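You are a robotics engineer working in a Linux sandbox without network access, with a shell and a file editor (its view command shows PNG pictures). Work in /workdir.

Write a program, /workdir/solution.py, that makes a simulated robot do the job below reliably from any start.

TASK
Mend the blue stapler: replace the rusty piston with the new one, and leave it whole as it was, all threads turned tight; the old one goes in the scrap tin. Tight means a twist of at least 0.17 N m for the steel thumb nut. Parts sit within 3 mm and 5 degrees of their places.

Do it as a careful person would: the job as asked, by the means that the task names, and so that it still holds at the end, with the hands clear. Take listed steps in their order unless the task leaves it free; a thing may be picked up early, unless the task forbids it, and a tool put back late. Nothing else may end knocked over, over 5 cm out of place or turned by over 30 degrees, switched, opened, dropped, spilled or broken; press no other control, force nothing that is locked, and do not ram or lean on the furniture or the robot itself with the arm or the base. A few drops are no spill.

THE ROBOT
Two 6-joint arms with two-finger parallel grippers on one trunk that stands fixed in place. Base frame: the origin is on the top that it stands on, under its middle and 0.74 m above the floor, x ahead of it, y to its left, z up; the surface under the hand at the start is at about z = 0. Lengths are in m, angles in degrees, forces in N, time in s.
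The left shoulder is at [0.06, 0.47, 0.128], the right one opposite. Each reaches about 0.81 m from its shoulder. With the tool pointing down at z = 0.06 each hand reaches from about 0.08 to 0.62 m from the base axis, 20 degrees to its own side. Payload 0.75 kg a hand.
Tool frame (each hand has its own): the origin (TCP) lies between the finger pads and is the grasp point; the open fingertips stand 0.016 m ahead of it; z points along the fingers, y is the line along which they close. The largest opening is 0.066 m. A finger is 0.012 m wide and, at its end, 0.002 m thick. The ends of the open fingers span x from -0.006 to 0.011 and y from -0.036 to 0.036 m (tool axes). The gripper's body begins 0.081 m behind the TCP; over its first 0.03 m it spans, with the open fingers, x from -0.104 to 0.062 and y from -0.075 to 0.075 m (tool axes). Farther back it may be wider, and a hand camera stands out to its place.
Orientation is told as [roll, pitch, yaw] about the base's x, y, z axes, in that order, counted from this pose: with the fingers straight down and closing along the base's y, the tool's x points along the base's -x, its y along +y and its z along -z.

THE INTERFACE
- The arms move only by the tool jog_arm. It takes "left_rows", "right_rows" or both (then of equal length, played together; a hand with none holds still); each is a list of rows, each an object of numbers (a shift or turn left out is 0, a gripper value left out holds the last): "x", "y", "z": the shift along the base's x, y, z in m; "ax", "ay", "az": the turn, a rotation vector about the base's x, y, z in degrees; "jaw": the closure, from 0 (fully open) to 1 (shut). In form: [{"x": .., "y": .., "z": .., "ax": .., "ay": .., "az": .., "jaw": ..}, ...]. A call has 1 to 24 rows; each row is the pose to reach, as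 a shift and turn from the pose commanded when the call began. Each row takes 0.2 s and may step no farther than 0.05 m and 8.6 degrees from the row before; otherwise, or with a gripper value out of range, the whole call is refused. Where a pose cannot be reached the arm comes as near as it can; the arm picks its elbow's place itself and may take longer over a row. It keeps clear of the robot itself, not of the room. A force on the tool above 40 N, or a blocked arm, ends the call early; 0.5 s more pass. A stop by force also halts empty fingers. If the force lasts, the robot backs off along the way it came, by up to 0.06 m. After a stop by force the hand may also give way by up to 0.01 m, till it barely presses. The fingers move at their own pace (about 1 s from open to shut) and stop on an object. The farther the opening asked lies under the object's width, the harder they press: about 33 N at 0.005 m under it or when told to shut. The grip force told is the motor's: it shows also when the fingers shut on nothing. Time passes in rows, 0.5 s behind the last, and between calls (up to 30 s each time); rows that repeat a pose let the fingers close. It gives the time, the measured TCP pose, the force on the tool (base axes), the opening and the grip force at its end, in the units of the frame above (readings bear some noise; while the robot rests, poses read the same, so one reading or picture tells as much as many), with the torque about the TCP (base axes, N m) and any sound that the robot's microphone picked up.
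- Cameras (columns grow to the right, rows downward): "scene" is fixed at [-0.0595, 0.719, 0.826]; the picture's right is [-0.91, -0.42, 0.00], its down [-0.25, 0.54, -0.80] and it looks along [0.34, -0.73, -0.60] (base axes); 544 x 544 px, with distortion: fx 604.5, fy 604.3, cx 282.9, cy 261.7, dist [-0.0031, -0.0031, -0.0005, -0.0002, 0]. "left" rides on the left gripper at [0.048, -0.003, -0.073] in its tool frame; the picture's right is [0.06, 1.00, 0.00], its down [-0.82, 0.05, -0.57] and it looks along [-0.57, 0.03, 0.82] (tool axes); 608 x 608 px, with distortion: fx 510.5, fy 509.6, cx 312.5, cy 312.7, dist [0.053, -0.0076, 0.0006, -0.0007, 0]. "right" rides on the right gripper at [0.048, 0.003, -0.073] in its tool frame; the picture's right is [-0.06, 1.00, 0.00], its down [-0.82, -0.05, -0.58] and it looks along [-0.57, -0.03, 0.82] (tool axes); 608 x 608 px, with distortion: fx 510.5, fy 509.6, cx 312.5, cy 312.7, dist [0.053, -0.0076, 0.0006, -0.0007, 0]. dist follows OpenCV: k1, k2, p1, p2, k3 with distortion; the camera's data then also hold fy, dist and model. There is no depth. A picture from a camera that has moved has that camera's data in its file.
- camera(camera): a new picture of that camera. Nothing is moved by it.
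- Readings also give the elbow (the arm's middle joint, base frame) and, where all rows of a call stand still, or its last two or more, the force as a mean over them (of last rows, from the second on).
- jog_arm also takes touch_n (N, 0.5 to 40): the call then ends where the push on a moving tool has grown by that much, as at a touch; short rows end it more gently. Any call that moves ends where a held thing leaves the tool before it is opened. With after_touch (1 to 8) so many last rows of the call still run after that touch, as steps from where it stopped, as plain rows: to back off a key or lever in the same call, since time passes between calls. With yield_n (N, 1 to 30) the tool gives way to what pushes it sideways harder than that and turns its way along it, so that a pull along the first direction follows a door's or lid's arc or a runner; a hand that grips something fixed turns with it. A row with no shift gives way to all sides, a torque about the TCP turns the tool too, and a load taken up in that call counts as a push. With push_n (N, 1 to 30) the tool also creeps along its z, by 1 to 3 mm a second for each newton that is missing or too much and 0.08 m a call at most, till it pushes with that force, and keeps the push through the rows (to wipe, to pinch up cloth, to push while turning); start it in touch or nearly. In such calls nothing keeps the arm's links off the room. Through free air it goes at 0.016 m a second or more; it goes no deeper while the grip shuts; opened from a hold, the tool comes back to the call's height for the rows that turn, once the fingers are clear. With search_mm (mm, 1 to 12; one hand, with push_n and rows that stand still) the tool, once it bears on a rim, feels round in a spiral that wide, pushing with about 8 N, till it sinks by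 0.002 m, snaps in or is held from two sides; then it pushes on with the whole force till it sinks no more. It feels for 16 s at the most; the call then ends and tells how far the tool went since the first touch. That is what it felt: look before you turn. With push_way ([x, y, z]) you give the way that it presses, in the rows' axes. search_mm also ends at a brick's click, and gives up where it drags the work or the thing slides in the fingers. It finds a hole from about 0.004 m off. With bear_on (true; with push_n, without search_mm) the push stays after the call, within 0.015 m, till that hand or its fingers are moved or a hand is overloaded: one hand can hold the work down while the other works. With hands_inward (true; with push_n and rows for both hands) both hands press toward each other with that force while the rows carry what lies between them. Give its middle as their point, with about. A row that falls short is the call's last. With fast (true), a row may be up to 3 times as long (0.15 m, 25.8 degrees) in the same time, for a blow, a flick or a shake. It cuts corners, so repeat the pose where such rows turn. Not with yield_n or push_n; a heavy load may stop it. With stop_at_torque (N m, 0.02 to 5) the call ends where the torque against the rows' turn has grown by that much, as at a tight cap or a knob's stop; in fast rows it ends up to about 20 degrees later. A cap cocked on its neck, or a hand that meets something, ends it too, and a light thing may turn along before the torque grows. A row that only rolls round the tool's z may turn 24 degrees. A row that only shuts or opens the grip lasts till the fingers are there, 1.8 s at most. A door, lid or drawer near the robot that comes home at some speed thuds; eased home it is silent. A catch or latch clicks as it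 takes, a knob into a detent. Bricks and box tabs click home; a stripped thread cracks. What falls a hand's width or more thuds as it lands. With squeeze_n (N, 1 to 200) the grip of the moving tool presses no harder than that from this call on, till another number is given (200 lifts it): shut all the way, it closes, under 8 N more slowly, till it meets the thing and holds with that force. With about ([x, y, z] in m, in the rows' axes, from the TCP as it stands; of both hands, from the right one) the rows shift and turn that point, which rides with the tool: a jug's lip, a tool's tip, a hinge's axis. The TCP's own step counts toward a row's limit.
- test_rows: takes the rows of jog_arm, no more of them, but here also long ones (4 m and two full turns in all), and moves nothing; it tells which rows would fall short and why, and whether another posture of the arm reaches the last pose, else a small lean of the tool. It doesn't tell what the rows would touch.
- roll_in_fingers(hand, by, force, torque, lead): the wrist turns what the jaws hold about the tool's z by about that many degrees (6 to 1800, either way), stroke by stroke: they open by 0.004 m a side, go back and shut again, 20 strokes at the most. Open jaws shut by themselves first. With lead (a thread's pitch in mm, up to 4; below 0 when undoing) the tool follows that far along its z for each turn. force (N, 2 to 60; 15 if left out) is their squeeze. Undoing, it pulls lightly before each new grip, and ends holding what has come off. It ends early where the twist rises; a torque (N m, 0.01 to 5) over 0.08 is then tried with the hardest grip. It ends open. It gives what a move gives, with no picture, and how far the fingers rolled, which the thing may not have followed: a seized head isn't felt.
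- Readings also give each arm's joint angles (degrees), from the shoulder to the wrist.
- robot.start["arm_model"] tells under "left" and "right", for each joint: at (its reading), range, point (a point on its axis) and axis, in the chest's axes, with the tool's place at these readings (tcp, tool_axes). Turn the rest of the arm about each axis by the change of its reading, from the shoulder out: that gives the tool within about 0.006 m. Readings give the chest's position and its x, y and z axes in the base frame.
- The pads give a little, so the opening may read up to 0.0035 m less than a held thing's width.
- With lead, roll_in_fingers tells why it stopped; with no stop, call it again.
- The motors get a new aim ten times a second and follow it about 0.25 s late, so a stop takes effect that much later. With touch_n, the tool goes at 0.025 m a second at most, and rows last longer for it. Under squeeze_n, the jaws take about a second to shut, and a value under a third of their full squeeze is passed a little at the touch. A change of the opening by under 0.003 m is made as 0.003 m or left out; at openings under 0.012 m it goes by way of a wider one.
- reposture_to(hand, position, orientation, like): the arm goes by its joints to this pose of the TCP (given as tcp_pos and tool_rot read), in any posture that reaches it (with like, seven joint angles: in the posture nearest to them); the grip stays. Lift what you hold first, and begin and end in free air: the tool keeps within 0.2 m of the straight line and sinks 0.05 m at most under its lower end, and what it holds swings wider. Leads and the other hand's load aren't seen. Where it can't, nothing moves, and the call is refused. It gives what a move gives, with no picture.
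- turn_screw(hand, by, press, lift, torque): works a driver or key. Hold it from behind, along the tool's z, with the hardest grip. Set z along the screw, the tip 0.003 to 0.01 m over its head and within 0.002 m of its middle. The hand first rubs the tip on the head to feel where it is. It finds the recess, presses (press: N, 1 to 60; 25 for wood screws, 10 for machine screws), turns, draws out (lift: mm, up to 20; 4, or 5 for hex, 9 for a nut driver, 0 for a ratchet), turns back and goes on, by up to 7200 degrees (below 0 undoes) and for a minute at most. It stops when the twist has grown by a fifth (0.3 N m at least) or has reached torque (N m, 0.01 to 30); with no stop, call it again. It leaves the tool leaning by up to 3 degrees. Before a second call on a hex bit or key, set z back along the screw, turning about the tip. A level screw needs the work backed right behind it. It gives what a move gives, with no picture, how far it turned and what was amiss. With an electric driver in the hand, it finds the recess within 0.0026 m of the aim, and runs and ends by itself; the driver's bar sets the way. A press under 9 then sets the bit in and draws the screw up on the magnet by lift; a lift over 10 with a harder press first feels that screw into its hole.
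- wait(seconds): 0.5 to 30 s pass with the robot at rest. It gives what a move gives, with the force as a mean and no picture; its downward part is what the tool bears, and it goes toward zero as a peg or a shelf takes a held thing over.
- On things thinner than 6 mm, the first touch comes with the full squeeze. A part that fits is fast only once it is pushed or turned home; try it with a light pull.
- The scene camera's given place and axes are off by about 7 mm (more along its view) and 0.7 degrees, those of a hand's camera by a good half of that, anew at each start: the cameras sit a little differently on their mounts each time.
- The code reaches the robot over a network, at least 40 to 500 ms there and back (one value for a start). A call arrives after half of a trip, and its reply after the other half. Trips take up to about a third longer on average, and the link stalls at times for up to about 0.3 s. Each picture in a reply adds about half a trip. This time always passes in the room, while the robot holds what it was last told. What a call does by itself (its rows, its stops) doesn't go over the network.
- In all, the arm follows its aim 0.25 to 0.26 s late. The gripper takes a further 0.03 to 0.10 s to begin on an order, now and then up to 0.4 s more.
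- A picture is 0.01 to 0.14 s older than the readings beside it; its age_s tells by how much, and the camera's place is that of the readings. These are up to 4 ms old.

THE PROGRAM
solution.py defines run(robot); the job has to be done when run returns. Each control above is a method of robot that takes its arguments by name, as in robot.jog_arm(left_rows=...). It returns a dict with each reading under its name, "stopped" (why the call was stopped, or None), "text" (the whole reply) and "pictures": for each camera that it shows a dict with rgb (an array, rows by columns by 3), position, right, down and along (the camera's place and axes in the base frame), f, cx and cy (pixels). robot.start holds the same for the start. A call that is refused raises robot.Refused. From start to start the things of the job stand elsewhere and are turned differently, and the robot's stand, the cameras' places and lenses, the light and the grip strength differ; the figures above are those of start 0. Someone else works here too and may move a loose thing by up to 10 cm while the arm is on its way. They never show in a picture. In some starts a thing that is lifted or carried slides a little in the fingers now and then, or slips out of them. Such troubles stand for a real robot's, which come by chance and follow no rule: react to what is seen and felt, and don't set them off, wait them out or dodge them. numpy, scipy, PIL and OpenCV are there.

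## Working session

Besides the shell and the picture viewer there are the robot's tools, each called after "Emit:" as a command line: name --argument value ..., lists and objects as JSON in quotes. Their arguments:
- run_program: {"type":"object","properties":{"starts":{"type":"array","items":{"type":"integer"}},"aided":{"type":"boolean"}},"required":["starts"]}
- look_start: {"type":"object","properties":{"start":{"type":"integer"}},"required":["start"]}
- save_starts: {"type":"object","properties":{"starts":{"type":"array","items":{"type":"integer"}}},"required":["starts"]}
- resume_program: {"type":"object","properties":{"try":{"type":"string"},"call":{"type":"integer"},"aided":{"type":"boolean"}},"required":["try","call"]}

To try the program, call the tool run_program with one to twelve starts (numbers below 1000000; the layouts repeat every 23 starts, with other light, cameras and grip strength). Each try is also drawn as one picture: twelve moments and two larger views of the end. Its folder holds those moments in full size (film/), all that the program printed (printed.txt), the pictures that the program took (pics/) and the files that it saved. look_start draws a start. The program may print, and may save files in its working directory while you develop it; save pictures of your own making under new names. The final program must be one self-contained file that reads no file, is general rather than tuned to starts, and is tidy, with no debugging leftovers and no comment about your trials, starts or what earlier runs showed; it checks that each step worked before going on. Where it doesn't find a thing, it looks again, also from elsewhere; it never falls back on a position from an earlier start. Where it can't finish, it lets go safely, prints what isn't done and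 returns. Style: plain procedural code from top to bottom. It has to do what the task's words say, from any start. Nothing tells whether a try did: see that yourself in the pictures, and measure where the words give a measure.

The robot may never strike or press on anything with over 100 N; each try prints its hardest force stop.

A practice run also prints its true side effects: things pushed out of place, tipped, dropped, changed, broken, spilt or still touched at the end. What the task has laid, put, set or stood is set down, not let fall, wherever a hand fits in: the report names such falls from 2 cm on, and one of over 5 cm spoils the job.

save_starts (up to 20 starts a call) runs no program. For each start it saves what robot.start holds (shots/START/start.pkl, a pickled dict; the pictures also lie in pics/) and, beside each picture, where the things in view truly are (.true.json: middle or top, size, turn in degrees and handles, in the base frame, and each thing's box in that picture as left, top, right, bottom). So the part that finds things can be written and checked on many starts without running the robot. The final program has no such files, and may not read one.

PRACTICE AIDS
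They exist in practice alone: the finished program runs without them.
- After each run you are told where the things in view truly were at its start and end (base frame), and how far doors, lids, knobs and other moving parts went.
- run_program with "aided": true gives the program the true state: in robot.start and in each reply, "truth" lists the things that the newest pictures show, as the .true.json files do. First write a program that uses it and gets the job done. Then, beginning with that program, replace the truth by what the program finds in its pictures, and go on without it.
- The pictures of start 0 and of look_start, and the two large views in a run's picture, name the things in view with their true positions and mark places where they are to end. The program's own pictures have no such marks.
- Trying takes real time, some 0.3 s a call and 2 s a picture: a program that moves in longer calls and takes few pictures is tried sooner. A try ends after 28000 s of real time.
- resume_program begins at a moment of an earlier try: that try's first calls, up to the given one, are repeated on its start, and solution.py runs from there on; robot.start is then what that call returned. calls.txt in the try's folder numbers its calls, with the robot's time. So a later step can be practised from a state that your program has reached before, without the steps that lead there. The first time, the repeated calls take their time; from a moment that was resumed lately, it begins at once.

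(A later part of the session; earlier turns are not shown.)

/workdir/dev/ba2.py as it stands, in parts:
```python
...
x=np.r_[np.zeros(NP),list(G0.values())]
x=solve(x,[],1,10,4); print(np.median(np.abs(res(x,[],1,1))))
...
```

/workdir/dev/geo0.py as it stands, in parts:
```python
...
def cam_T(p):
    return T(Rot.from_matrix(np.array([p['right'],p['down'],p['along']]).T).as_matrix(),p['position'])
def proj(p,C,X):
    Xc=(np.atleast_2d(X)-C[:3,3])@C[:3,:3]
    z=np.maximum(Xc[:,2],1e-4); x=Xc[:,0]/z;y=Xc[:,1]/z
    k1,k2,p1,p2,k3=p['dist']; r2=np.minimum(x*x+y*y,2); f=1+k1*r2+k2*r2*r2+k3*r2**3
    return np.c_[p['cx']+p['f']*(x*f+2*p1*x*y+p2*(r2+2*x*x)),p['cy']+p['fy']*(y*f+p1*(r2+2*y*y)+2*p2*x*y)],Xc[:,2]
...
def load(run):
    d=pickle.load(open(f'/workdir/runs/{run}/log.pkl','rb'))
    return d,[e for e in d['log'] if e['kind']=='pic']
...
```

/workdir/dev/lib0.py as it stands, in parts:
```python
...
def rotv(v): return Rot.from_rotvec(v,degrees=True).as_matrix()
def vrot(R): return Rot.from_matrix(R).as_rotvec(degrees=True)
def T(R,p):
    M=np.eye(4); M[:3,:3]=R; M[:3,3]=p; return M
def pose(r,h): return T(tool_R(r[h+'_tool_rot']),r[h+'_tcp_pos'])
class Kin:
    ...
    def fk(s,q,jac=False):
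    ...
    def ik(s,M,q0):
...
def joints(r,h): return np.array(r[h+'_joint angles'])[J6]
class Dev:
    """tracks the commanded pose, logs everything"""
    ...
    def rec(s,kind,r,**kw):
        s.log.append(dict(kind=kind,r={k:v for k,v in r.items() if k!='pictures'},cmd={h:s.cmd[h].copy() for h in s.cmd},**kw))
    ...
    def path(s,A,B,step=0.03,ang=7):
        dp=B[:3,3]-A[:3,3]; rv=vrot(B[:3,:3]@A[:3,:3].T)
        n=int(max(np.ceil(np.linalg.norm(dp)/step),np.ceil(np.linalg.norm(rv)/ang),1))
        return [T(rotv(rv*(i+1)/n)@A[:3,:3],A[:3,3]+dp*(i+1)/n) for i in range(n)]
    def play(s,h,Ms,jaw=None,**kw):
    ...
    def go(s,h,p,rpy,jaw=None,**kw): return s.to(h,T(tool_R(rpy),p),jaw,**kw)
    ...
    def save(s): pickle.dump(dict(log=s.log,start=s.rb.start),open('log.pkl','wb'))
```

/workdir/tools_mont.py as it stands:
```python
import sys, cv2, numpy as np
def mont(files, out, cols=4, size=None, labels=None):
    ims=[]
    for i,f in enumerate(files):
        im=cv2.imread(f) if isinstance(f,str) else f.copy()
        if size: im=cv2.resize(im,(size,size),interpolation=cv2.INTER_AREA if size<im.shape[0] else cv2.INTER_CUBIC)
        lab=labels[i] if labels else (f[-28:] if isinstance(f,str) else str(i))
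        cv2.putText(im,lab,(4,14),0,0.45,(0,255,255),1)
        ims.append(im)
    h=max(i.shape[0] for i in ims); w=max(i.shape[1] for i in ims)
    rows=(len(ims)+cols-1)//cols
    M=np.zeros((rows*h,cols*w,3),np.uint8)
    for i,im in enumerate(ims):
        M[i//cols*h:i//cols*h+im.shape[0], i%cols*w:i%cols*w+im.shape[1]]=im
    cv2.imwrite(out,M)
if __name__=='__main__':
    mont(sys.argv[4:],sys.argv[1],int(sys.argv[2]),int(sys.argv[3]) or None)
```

View /workdir/tmp/a.png

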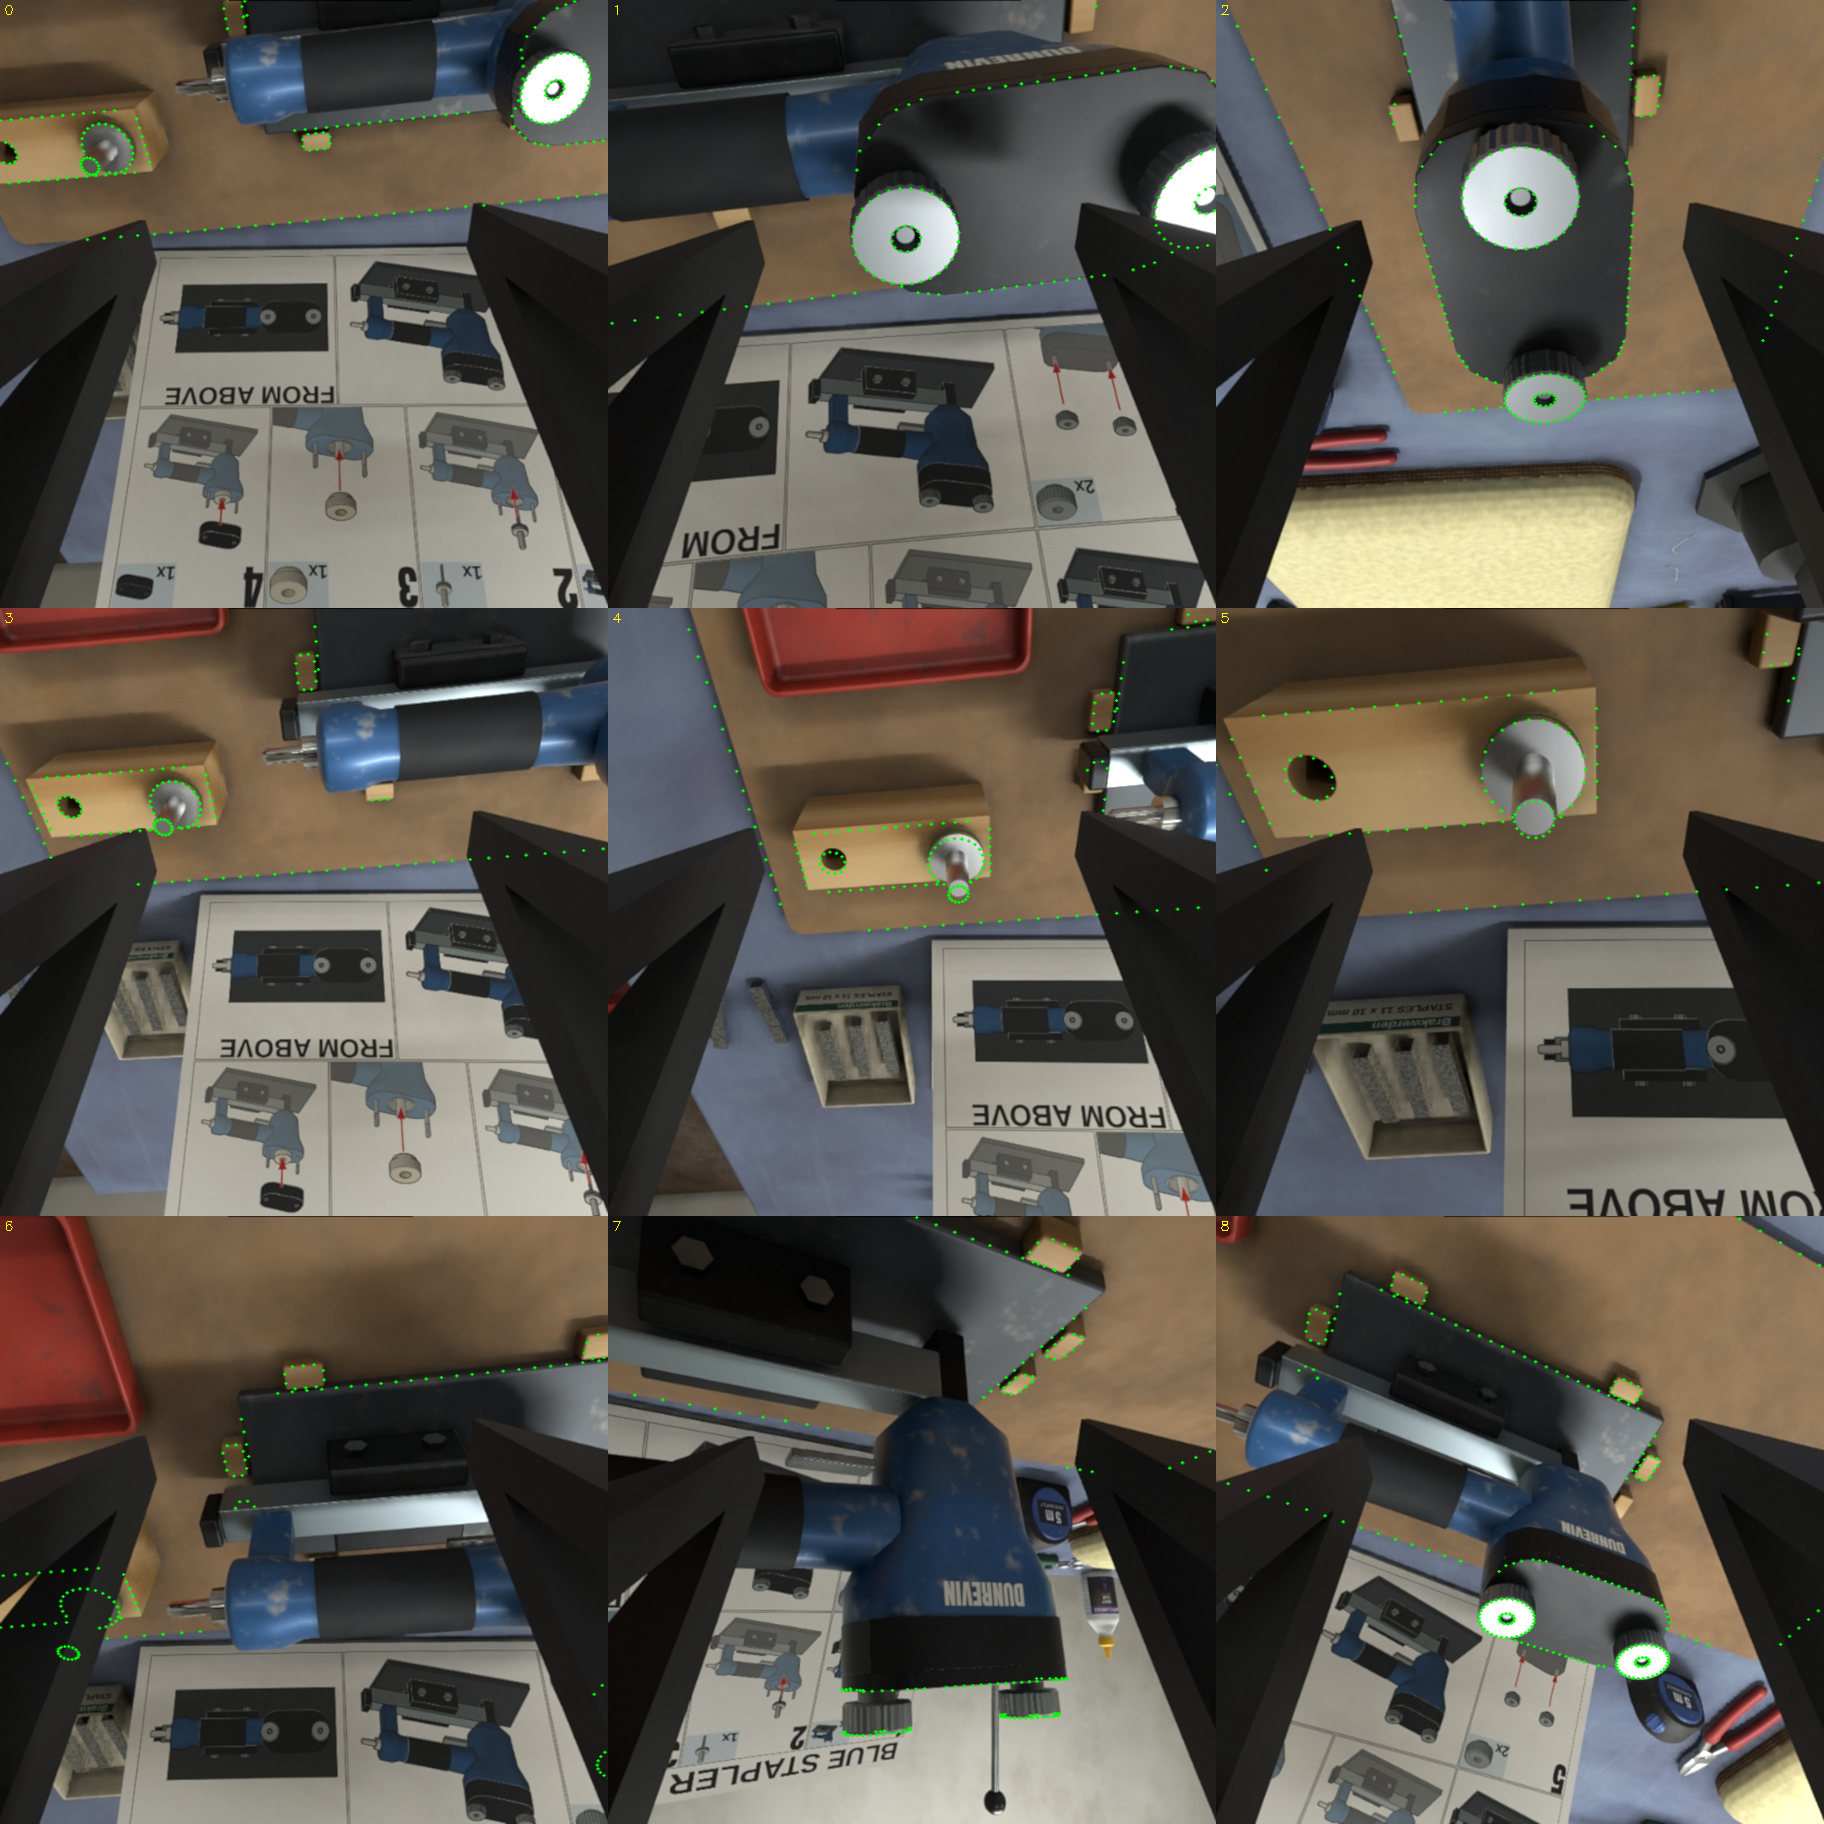

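```bash
cd /workdir; python3 dev/ba.py 004_start13 >/dev/null; python3 dev/ba2.py 004_start13; cat > dev/an_err.py <<'E'
import sys; sys.path.insert(0,'/workdir/dev')
from geo0 import *
from scipy.optimize import least_squares
np.set_printoptions(precision=2)
for run,x0 in (('004_start0',.32),('004_start13',.37)):
    d,P=load(run); P=P[:23]; K=Kin(d['start'],'right'); Cs,_=pickle.load(open(f'tmp/ba_{run}.pkl','rb'))
    for C in Cs: C[:3,3]+=[x0,-.03,0]
    H=[np.linalg.inv(pose(e['r'],'right'))@cam_T(e['pic']) for e in P]
    print(np.mean([h[:3,3] for h in H],0)*1000,np.std([h[:3,3] for h in H],0)*1000)
    Q=[joints(e['r'],'right') for e in P]; Qp=[joints(d['start'],'right')]+Q[:-1]
    def grav(q):
        F,J=K.fk(q,True); w=F[:3,3]-F[:3,2]*0.12
        return np.array([0,-(J[2,1]+np.cross(J[3:,1],w-F[:3,3])[2])/.5,-(J[2,2]+np.cross(J[3:,2],w-F[:3,3])[2])/.3,-(J[2,3]+np.cross(J[3:,3],w-F[:3,3])[2])/.08,-(J[2,4]+np.cross(J[3:,4],w-F[:3,3])[2])/.08,0])
    def res(x,mode,full=False):
        r=[]
        for i,e in enumerate(P):
            q=Q[i]; dq=x[:6].copy()
            if mode>=1: dq+=x[12:18]*grav(q)
            if mode>=2: dq+=x[18:24]*np.clip(q-Qp[i],-1,1)
            D=K.fk(q+dq)@np.linalg.inv(K.fk(q))
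            C=D@cam_T(e['pic'])@T(rotv(x[9:12]),x[6:9]/1000)
            if mode>=3: C=T(rotv(x[27:30]),x[24:27]/1000)@C
            pt=np.array([0.0,0,0.1,1])
            r.append(np.r_[(Cs[i]@pt-C@pt)[:3]*1000,vrot(Cs[i][:3,:3]@C[:3,:3].T)*3])
        r=np.array(r)
        if full: return r
        return np.r_[r.ravel(),x*0.1]
    for mode in (0,1,2,3):
        s=least_squares(res,np.zeros(30),args=(mode,),loss='soft_l1',f_scale=.5); r=res(s.x,mode,True)
        print(mode,s.x.reshape(5,6)[:mode+2],'mad',np.median(np.abs(r),0)*1.48/[1,1,1,3,3,3])
        if mode==1: print(r/[1,1,1,3,3,3])
E
python3 dev/an_err.py
```

```text
0.5158411262439069
20 0.4645802952010527
14 0.4506556031412756
8 0.3950874212887778
5 0.39387452176916965
3 0.39734524058407406
2 0.4559780866010947
2 0.4512782480884794
{'nr': 11.86, 'nh': 3.28, 'nz': 195.22, 'cx': 26.03, 'cy1': 24.95, 'cx2': 23.4, 'cy2': 34.73, 'cx3': 15.6, 'cy3': 42.74, 'cy4': 44.22, 'px': 54.08, 'py0': -165.05, 'py1': 55.08, 'pz': 20.81, 'bx0': 20.04, 'bx1': 59.96, 'by0': -350.97, 'by1': -239.02, 'hy': -331.16, 'hr': 7.43, 'sz': 23.79, 'sw': 9.76, 'sd': 5.71, 'sx': 62.53, 'sy1': 18.49, 'sy2': -128.45, 'ey': 62.35, 'ex': 18.63, 'ey2': -172.52, 'pr': 15.55, 'pdz': 73.14, 'psr': 5.03}
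0 [ 3.87 -4.01 -5.7   0.99  2.03  2.93] [ 45.8  24.7  36.9  -0.1 118.5  45.7]
1 [ 7.28 -2.42 -3.76  0.18  2.55  2.42] [ 53.6  30.8  36.3 -12.2 103.9  49.1]
2 [ 4.36 -2.85 -5.25  0.95  1.57  2.74] [ 48.7  32.2  38.5   6.  101.3  50.2]
3 [ 4.74 -3.12 -5.62  1.04  2.13  2.38] [51.4 32.3 47.8  3.1 97.8 51.9]
4 [ 4.11  1.23 -5.94  0.38  1.7   2.29] [53.9 30.2 48.8  1.9 88.3 -5.2]
5 [ 4.47  1.49 -5.47  0.14  1.51  2.25] [56.  30.1 48.8  1.9 81.9 -4.1]
6 [ 1.85  2.4  -5.12  0.55  1.05  2.39] [ 52.5  34.6  41.4  12.4  88.6 -35.7]
7 [ 1.94  1.9  -6.72  0.87  1.53  2.4 ] [ 49.9  29.6  50.8   7.5  93.9 -39. ]
8 [ 1.52  1.83 -6.35  0.89  1.49  2.4 ] [ 47.1  22.9  57.4   7.5  94.1 -41.7]
9 [ 5.83  4.44 -8.15  0.16  0.57  0.41] [ 57.5   3.9 102.1   5.5  25.7  -6.8]
10 [11.32 -3.67 -1.52 -1.85  1.62 -0.57] [ 77.2   9.9 102.9 -68.9  51.1  95.6]
11 [ 8.24 -0.16 -2.21  0.44  2.77  2.21] [ 44.8  24.6  42.4  -7.6 105.6  42.1]
12 [ 7.47 -2.37 -4.38  0.1   2.49  2.1 ] [ 48.9  29.8  42.8 -14.8  93.6  46.1]
13 [ 2.79 -2.76 -6.37  1.24  1.93  2.47] [ 44.3   9.3  65.9  -0.2 105.5  44.2]
14 [ 2.66 -0.69 -5.46  1.64  1.87  1.96] [33.4 -8.6 96.4  0.  93.1 33.3]
15 [ 3.52 -1.26 -5.76  1.78  1.68  1.32] [27.3  7.9 97.4  0.1 75.3 27.2]
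16 [ 9.08 -6.5   1.16 -0.63  2.41 -0.25] [ 46.8 -10.6 136.1 -58.7  37.1  90.2]
17 [ 1.73  1.72 -7.17  1.45  1.47  1.51] [ 27.    7.1  94.5   0.7  78.9 -32.8]
18 [ 1.25 -6.27 -8.25  2.04  0.96  1.46] [27.5  7.3 94.2 -0.7 78.9 87.6]
19 [ 3.73 -1.9  -5.48  0.82  2.38  1.69] [56.7  4.2 91.  -0.3 85.2 57.3]
20 [-10.64  -3.42 -20.49   1.73  -2.2    1.77] [60.2 13.3 87.8  0.4 79.5  0.8]
21 [ 8.69 -1.28 -2.74 -1.48  1.66  0.18] [ 72.   -1.  117.1 -40.4  41.   67.5]
22 [ 3.64 -1.24 -6.1   0.49  2.29  2.41] [ 60.8  13.4  64.7  -0.3 101.7  30.8]
[ 47.4    2.63 -73.75] [0.37 0.37 0.38]
0 [[ 0.51 -0.05 -0.17 -0.76 -0.32  1.53]
 [ 1.94  0.32 -6.91 -0.03 -0.62  0.69]] mad [0.58 0.41 0.35 0.05 0.1  0.07]
1 [[ 0.51 -0.01  0.13 -0.77 -0.28  1.59]
 [ 1.87  0.28 -6.87 -0.06 -0.57  0.65]
 [ 0.   -0.03 -0.34  0.12  0.16  0.  ]] mad [0.55 0.36 0.53 0.06 0.11 0.07]
[[-0.35 -0.22  0.08  0.01  0.04  0.  ]
 [-0.31 -0.69  0.04  0.03  0.12 -0.02]
 [ 0.31 -0.37 -0.38  0.07 -0.01  0.05]
 [ 0.35 -0.26 -0.03  0.08  0.07  0.06]
 [ 0.44 -0.12 -0.1  -0.01  0.04  0.01]
 [ 0.36 -0.03 -0.04 -0.01  0.05  0.04]
 [ 0.49 -0.21 -0.15  0.01  0.01  0.04]
 [ 0.29  0.15  0.01 -0.01  0.06  0.05]
 [ 0.22  0.02  0.03 -0.    0.04  0.04]
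 [-0.09  0.14 -0.06  0.03 -0.02 -0.02]
 [-0.32  0.24  0.31 -0.08 -0.05 -0.1 ]
 [ 1.15  0.44  1.34 -0.1   0.49 -0.18]
 [ 0.37 -0.48  0.63 -0.06  0.25 -0.09]
 [-0.77  0.11  0.05  0.03 -0.09  0.01]
 [-5.81  1.16 -5.87 -0.1  -1.48 -0.27]
 [-1.05 -0.22 -2.22  0.05 -0.7  -0.02]
 [-0.99  0.68  0.43 -0.08 -0.03 -0.17]
 [-0.92  0.18 -0.42 -0.04 -0.07  0.01]
 [-1.31 -0.19 -0.82 -0.21 -0.26  0.  ]
 [-0.78  0.43 -0.59  0.04 -0.11  0.08]
 [-0.    1.    0.6   0.    0.1   0.08]
 [-0.76  1.25  0.44 -0.14  0.09 -0.11]
 [ 0.14  0.63  0.36  0.07  0.09  0.02]]
2 [[ 0.51 -0.01  0.08 -0.77 -0.27  1.67]
 [ 1.84  0.29 -6.82 -0.06 -0.52  0.59]
 [-0.   -0.03 -0.29  0.17  0.1  -0.  ]
 [ 0.01  0.    0.01  0.03 -0.02  0.02]] mad [0.61 0.39 0.48 0.06 0.11 0.07]
3 [[ 0.57 -0.27 -0.63 -0.9  -0.17  1.4 ]
 [ 1.63  0.73 -7.11 -0.07 -0.46  0.6 ]
 [-0.   -0.11  0.36  0.19 -0.01 -0.  ]
 [ 0.01  0.   -0.    0.01 -0.01  0.01]
 [-0.34  1.88 -2.14 -0.17  0.3  -0.35]] mad [0.3  0.16 0.17 0.05 0.13 0.07]
[ 47.76   2.66 -73.72] [0.4  0.31 0.45]
0 [[-0.87 -0.09  0.04  2.09  0.57 -2.7 ]
 [ 1.5  -1.19  8.29  0.35  0.11  0.01]] mad [0.66 0.56 0.59 0.1  0.13 0.12]
1 [[-0.88 -0.37 -0.26  2.12  0.52 -2.43]
 [ 1.38 -1.19  8.69  0.37  0.24 -0.26]
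 [-0.    0.22  0.36  0.21  0.32  0.  ]] mad [0.76 0.54 0.54 0.11 0.09 0.1 ]
[[ -0.53  -0.17  -0.39  -0.13   0.07   0.02]
 [  0.43   1.02   1.18  -0.05   0.26  -0.15]
 [ -0.7   -0.15   0.01  -0.04  -0.1    0.07]
 [ -0.52  -0.02  -0.34  -0.05   0.04   0.07]
 [ -0.16  -0.07  -0.06   0.12   0.03   0.01]
 [ -0.29  -0.34  -0.01   0.15   0.04   0.04]
 [ -0.    -0.57   0.1    0.07   0.03  -0.  ]
 [  0.63   0.02  -0.14   0.15   0.04   0.09]
 [  0.7   -0.34   0.19   0.08   0.06   0.09]
 [ -0.06   1.05  -4.32   0.96   0.03  -0.12]
 [ -0.51  -1.02   0.78   0.17   0.16   0.12]
 [  2.02   2.63   2.36  -0.28   0.67  -0.43]
 [  0.43   1.03   0.58  -0.06   0.21  -0.18]
 [ -0.38   0.15  -0.74  -0.07  -0.16   0.03]
 [  0.54   0.42   0.34  -0.07   0.04  -0.02]
 [  0.5    0.22  -0.04   0.01   0.05  -0.02]
 [  0.99  -1.58   3.16   0.24   0.79   0.21]
 [  1.13  -0.15   0.14  -0.01  -0.02   0.02]
 [  0.83  -0.94  -2.79  -0.    -0.48  -0.01]
 [  0.     0.03  -0.17  -0.13   0.01  -0.01]
 [ -6.73  -2.67 -10.63   1.31  -4.45   0.22]
 [ -0.02  -1.     0.87  -0.08   0.3    0.14]
 [ -0.43  -0.37  -0.36  -0.06  -0.06   0.07]]
2 [[-0.9  -0.45 -0.07  2.14  0.51 -2.3 ]
 [ 1.4  -1.11  8.72  0.36  0.31 -0.38]
 [-0.    0.29  0.21  0.19  0.3   0.  ]
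 [ 0.02 -0.02 -0.03 -0.   -0.01  0.04]] mad [0.72 0.61 0.47 0.12 0.1  0.11]
3 [[-0.83 -0.36  0.5   2.21  0.32 -1.52]
 [ 1.17 -2.1   9.25  0.33  0.52 -0.79]
 [ 0.    0.31 -0.18  0.25  0.02 -0.  ]
 [ 0.   -0.02 -0.03  0.   -0.05  0.03]
 [ 0.42 -2.45  2.4   0.04 -0.07  0.26]] mad [0.37 0.71 0.54 0.07 0.05 0.1 ]
```

```bash
cd /workdir; cat > dev/an_fing.py <<'E'
import sys; sys.path.insert(0,'/workdir/dev')
from geo0 import *
ims=[]
for run,mt in (('004_start0',[1.9,0.3,-6.9,-0.05,-0.6,0.67]),('004_start13',[1.45,-1.19,8.4,0.35,0.15,-0.1])):
    d,P=load(run)
    H=np.mean([np.linalg.inv(pose(e['r'],'right'))@cam_T(e['pic']) for e in P],0); H[:3,:3]=Rot.from_matrix(H[:3,:3]).as_matrix()
    print(H, {k:v for k,v in P[0]['pic'].items() if k!='rgb'})
    H=H@T(rotv(mt[3:]),np.array(mt[:3])/1000)
    for k,sg in ((22,-1),(22,1),(23,1)):
        e=P[k]; p=e['pic']; w=e['r']['right_width']
        res=0.0001; xs=np.arange(-0.02,0.03,res); zs=np.arange(0.025,-0.045,-res); X,Z=np.meshgrid(xs,zs)
        uv,_=proj(p,H,np.c_[X.ravel(),np.full(X.size,sg*w/2),Z.ravel()])
        im=cv2.remap(p['rgb'][...,::-1],uv[:,0].reshape(X.shape).astype('f4'),uv[:,1].reshape(X.shape).astype('f4'),cv2.INTER_CUBIC)
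        im=(255*(im/255.)**.5).astype(np.uint8); ov=im.copy()
        for x in range(-20,30,5):
            u=int((x+20)*10); cv2.line(ov,(u,0),(u,700),(0,255,255),1); cv2.putText(im,str(x),(u,30),0,.4,(0,255,0))
        for z in range(-45,25,5):
            v=int((25-z)*10); cv2.line(ov,(0,v),(700,v),(0,255,255),1); cv2.putText(im,str(z),(0,v),0,.4,(0,255,0))
        ims.append(cv2.addWeighted(im,.8,ov,.2,0))
mont(ims,'tmp/a.png',3)
E
python3 dev/an_fing.py
```

```text
[[-0.0612 -0.8169 -0.5735  0.0475]
 [ 0.9981 -0.05   -0.0353  0.0026]
 [ 0.0002 -0.5746  0.8185 -0.0738]
 [ 0.      0.      0.      1.    ]] {'position': array([ 0.2716, -0.1508,  0.3925]), 'right': array([ 0.0608,  0.9981, -0.0078]), 'down': array([ 0.8188, -0.0454,  0.5722]), 'along': array([ 0.5709, -0.0412, -0.8201]), 'f': 510.5, 'cx': 312.5, 'cy': 312.7, 'fy': 509.6, 'dist': array([ 0.053 , -0.0076,  0.0006, -0.0007,  0.    ]), 'model': 'radial', 'age_s': 0.047}
[[-0.0601 -0.8171 -0.5734  0.0478]
 [ 0.9982 -0.0485 -0.0356  0.0027]
 [ 0.0013 -0.5745  0.8185 -0.0737]
 [ 0.      0.      0.      1.    ]] {'position': array([ 0.3215, -0.1491,  0.392 ]), 'right': array([ 0.0604,  0.9981, -0.0045]), 'down': array([ 0.8167, -0.0468,  0.5752]), 'along': array([ 0.5739, -0.0383, -0.818 ]), 'f': 510.5, 'cx': 312.5, 'cy': 312.7, 'fy': 509.6, 'dist': array([ 0.053 , -0.0076,  0.0006, -0.0007,  0.    ]), 'model': 'radial', 'age_s': 0.035}
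```

View /workdir/tmp/a.png

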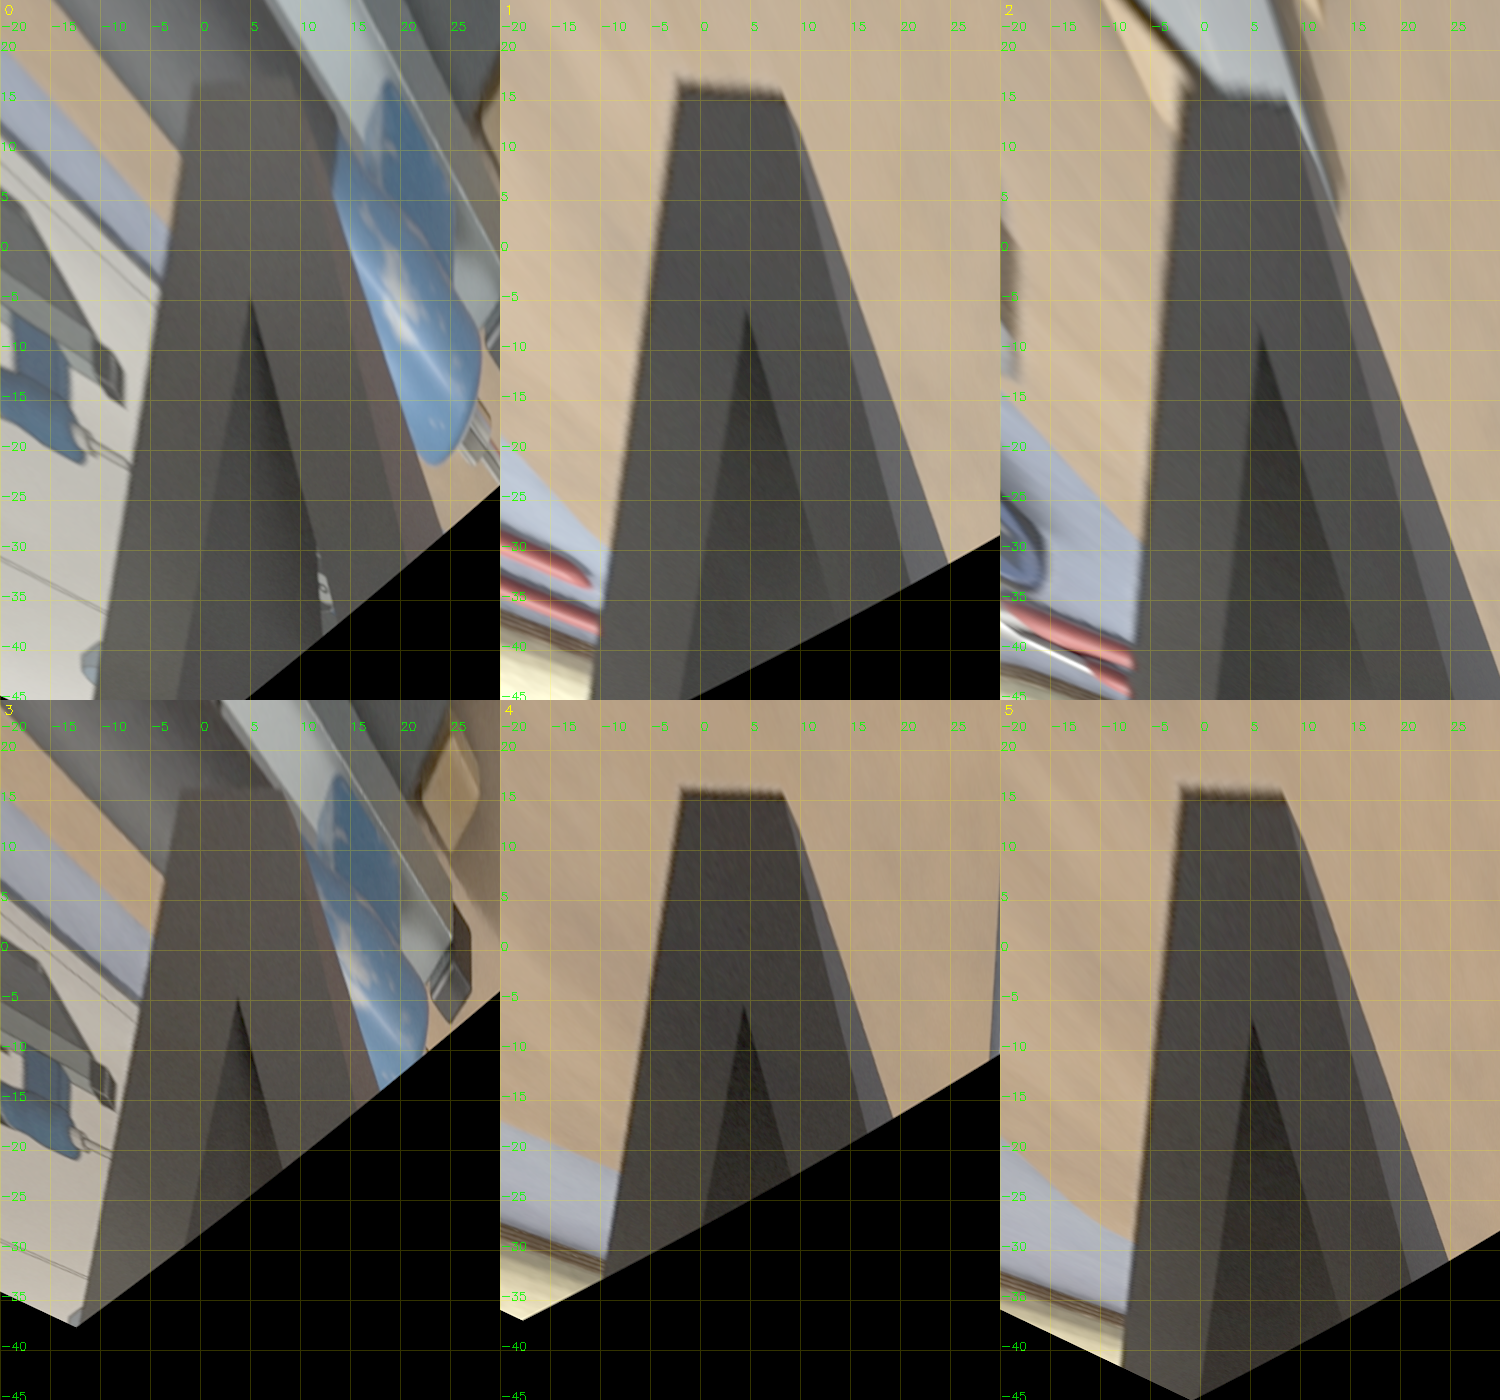

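```bash
cd /workdir; cat > solution.py <<'E'
import sys; sys.path.insert(0,'/workdir/dev')
from lib0 import *
def run(robot):
    D=Dev(robot); h='right'; K=D.K[h]
    try:
        D.go(h,[0.32,-0.02,0.24],[0,-18,60])
        q0=K.ik(D.cmd[h],joints(D.r,h))
        D.r=robot.wait(seconds=2)
        amp=np.array([.6,1.6,1.2,1,1,1])
        for u in np.r_[np.linspace(0,1,16),np.linspace(1,-1,31),np.linspace(-1,0,16)]:
            D.play(h,[K.fk(q0+u*amp)]*2)
        rng=np.random.default_rng(1)
        # dithered moves
        for i in range(16):
            q=q0+rng.normal(size=6)*0.7
            A=np.array([.4,1.5,.9,.6,.6,.5])*(1 if i<8 else 1.6)
            if i%2: seq=[1,1,-1,-1,.8,.8,-.6,-.6,.4,.4,-.2,-.2,0,0]
            else: seq=[1,-1,.9,-.8,.7,-.6,.5,-.4,.3,-.2,.1,0,0]
            D.play(h,[K.fk(q+s*A) for s in seq])
        # creep
        for sg in (1,-1):
            D.play(h,[K.fk(q0+sg*np.array([2,3,3,2,2,2]))])
            for k in range(8):
                D.r=robot.wait(seconds=0.5 if k<5 else 4); D.rec('jog',D.r)
    finally:
        D.save()
E
cat > dev/an_fric.py <<'E'
import sys; sys.path.insert(0,'/workdir/dev')
from lib0 import *
run=sys.argv[1]
d=pickle.load(open(f'runs/{run}/log.pkl','rb')); K=Kin(d['start'],'right')
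C=[];Q=[]
for e in d['log']:
    if e['kind']!='jog': continue
    r=e['r']; q=joints(r,'right'); q2=K.ik(pose(r,'right'),q); qc=K.ik(e['cmd']['right'],q)
    C.append(qc);Q.append((q+q2)/2)
C=np.array(C)[1:];Q=np.array(Q)[1:]
W=np.full((6*250,1600,3),255,np.uint8)
for j in range(6):
    c=C[:,j];q=Q[:,j];m=c[0]
    for k in range(-2,3): cv2.line(W,(0,j*250+125+k*50),(1600,j*250+125+k*50),(220,220,220))
    for arr,col in ((c,(0,0,255)),(q,(255,0,0))):
        pts=np.c_[np.arange(len(arr))*16+10,j*250+125-(arr-m)*50].astype(np.int32)
        cv2.polylines(W,[pts],False,col,1)
        for p in pts: cv2.circle(W,tuple(map(int,p)),2,col,-1)
cv2.imwrite('tmp/a.png',W)
np.set_printoptions(precision=2)
print((C-Q)[63:])
E
```

```text
(no output)
```

Emit:
run_program --starts '[1]' --aided true

```text
start 1: the program crashed; ended at 95 s after 74 calls; force stops 0; side effects: none; picture: runs/005_start1/film.png
truly, at the start (base frame, m): new piston middle [0.36, -0.289, 0.062], turned -90.0 degrees; stapler head cover middle [0.32, -0.03, 0.169], turned -90.0 degrees; steel thumb nut middle [0.32, 0.004, 0.188], turned -90.0 degrees; steel thumb nut middle [0.32, -0.064, 0.188], turned -90.0 degrees; scrap tin top [0.225, -0.315, 0.016], turned -90.0 degrees; clamped air stapler middle [0.32, -0.099, 0.103], turned -90.0 degrees; scrap tin middle [0.225, -0.315, 0.025], turned -90.0 degrees; seat foam middle [0.48, 0.6, 0.032]; service board middle [0.3, -0.08, 0.031], turned -90.0 degrees; bare seat pad middle [0.48, 0.6, 0.008], turned -94.0 degrees; stapler leaflet middle [0.578, -0.093, 0.133], turned -87.0 degrees
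truly, at the end (base frame, m): stapler head cover middle [0.32, -0.03, 0.169], turned -90.0 degrees; steel thumb nut middle [0.32, 0.004, 0.188], turned -90.0 degrees; steel thumb nut middle [0.32, -0.064, 0.188], turned -90.0 degrees; scrap tin top [0.225, -0.315, 0.016], turned -90.0 degrees; clamped air stapler middle [0.32, -0.099, 0.103], turned -90.0 degrees; service board middle [0.3, -0.08, 0.031], turned -90.0 degrees; stapler leaflet middle [0.578, -0.093, 0.133], turned -87.0 degrees; tape measure middle [0.537, 0.186, 0.033], turned -115.0 degrees; scrap tin middle [0.225, -0.315, 0.025], turned -90.0 degrees; seat foam middle [0.48, 0.6, 0.032]; bare seat pad middle [0.48, 0.6, 0.008], turned -94.0 degrees
Traceback (most recent call last):
  File "solution.py", line 19, in run
    D.play(h,[K.fk(q+s*A) for s in seq])
    ~~~~~~^^^^^^^^^^^^^^^^^^^^^^^^^^^^^^
  File "/workdir/dev/lib0.py", line 63, in play
    r=s.rb.jog_arm(**{h+'_rows':s.rows(h,part,jaw)},**kw)
Refused: row 2 steps farther than a row can; nothing moved
```

```bash
cd /workdir; python3 dev/an_fric.py 005_start1
```

```text
[[ 0.09  0.03 -0.78 -0.6   0.22  0.26]
 [ 0.12 -0.06 -0.89 -0.62  0.25  0.39]
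 [ 0.16 -0.57 -0.57 -0.67  0.39  0.24]
 [ 0.03 -0.01 -0.68 -0.59  0.1   0.11]
 [ 0.3  -1.08 -1.02 -0.7   0.53  0.6 ]
 [ 0.19 -0.21 -1.27 -0.49  0.56  0.28]
 [ 0.04 -0.55 -0.64 -0.4   0.36  0.08]
 [ 0.25 -0.44 -0.8  -0.62  0.35  0.32]]
```

View /workdir/tmp/a.png

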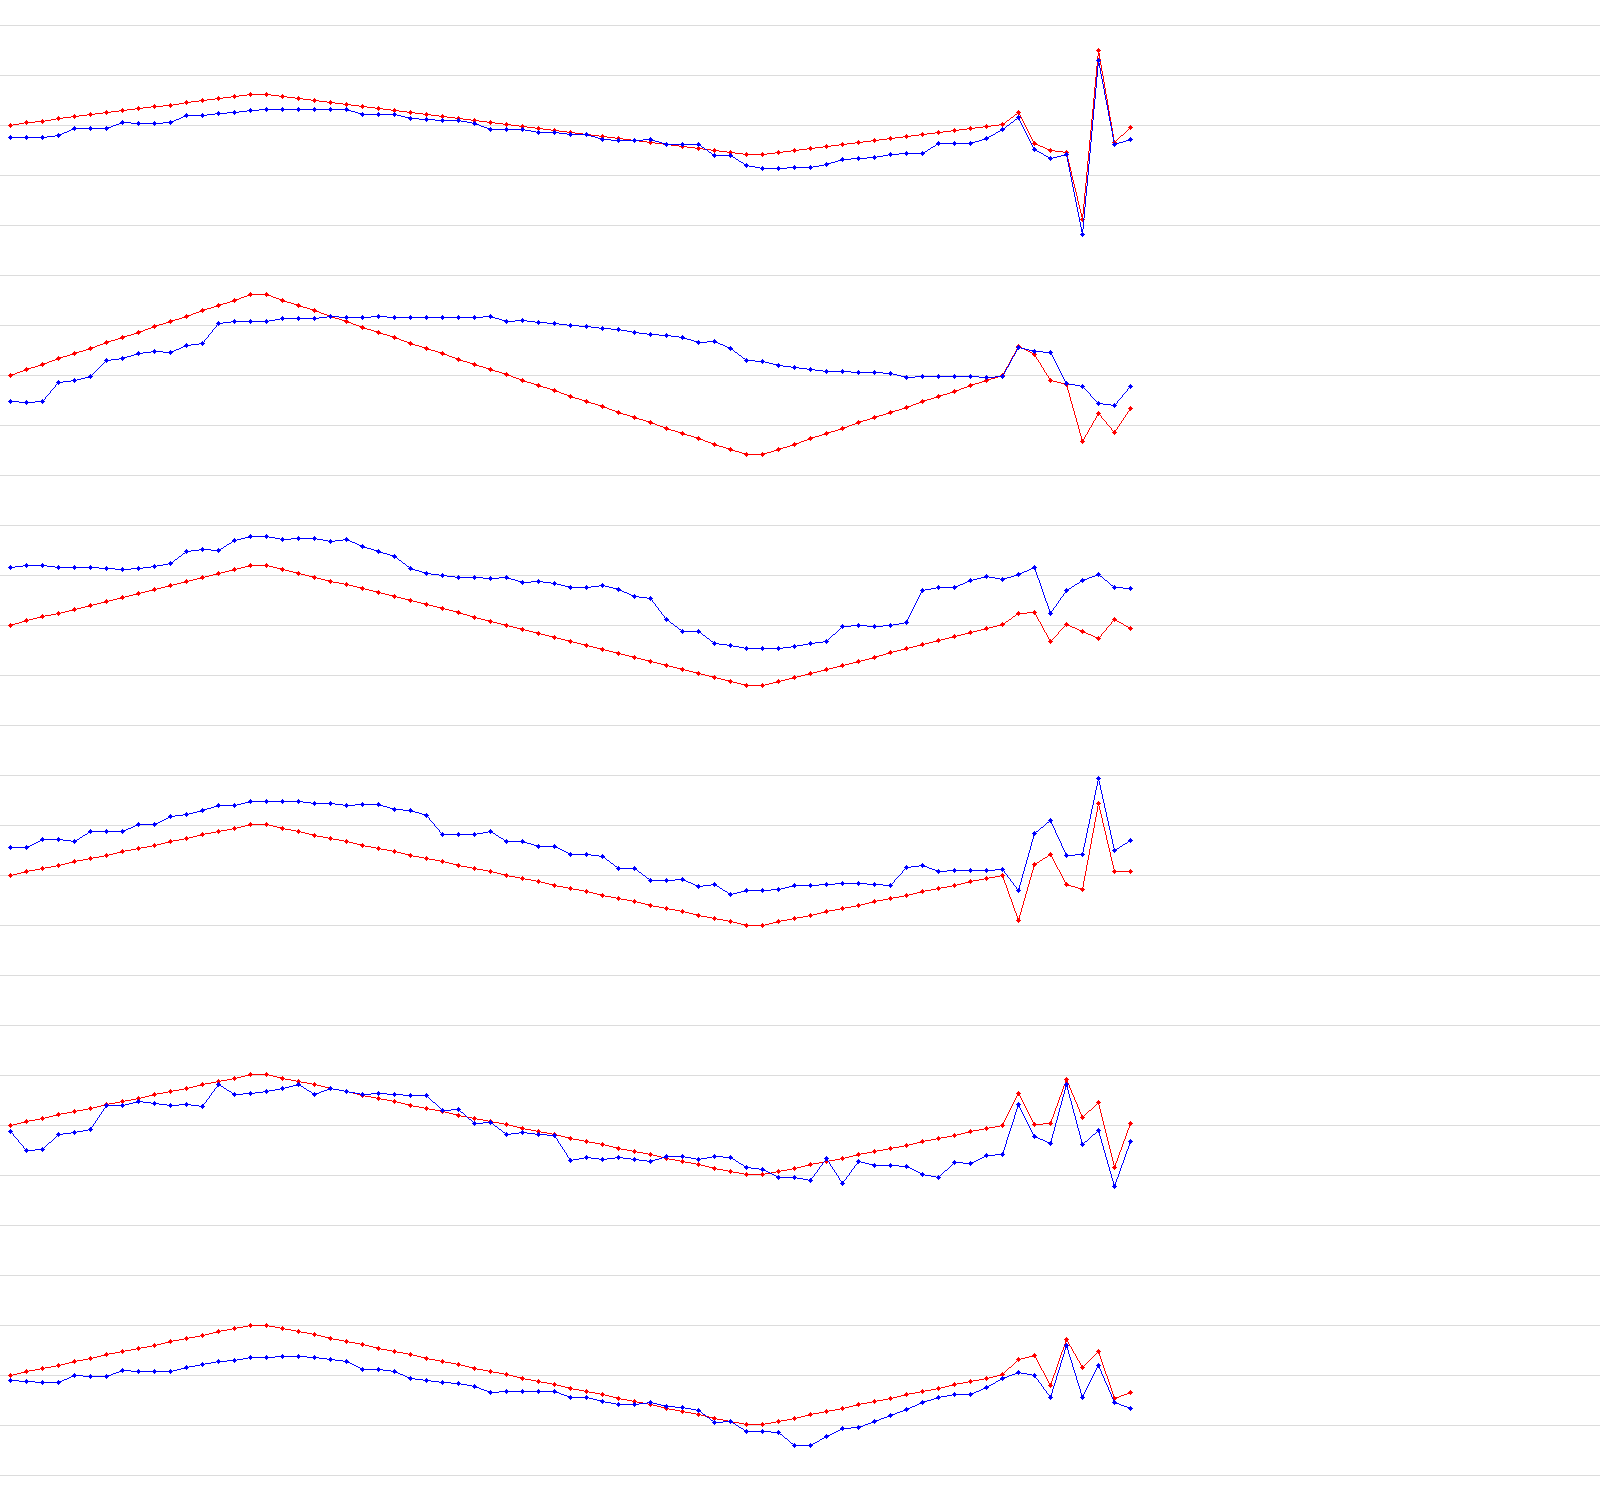

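```bash
cd /workdir; cat > solution.py <<'E'
import sys; sys.path.insert(0,'/workdir/dev')
from lib0 import *
def run(robot):
    D=Dev(robot); h='right'; K=D.K[h]
    np.set_printoptions(precision=2)
    def q(): 
        a=joints(D.r,h); return (a+K.ik(pose(D.r,h),a))/2
    def pr(tag): print(tag,D.r['clock'],K.ik(D.cmd[h],q())-q(),'q',q(),'p',np.array(D.r[h+'_tcp_pos'])*1000)
    try:
        D.go(h,[0.32,-0.02,0.24],[0,-18,60]); pr('arrive')
        q0=K.ik(D.cmd[h],joints(D.r,h))
        for k in range(6):
            D.r=robot.wait(seconds=0.5 if k<3 else 3); pr('wait')
        for k in range(6):
            D.play(h,[D.cmd[h]]*2); pr('zero')
        for k in range(8):
            M=D.cmd[h].copy(); M[0,3]+=0.00005*(-1)**k
            D.play(h,[M]*2); pr('tiny')
        for j in (0,2,4):
          for k in range(12):
            q0[j]+=0.12 if k<6 else -0.12
            D.play(h,[K.fk(q0)]*2); pr('joint%d'%j)
        for sg in (1,-1):
            D.play(h,[K.fk(q0+sg*np.array([1,2,2,1,1,1])*u) for u in (.5,1)]); pr('step')
            for k in range(6):
                D.r=robot.wait(seconds=0.5 if k<4 else 4); pr('wait')
    finally:
        D.save()
E
```

```text
(no output)
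```

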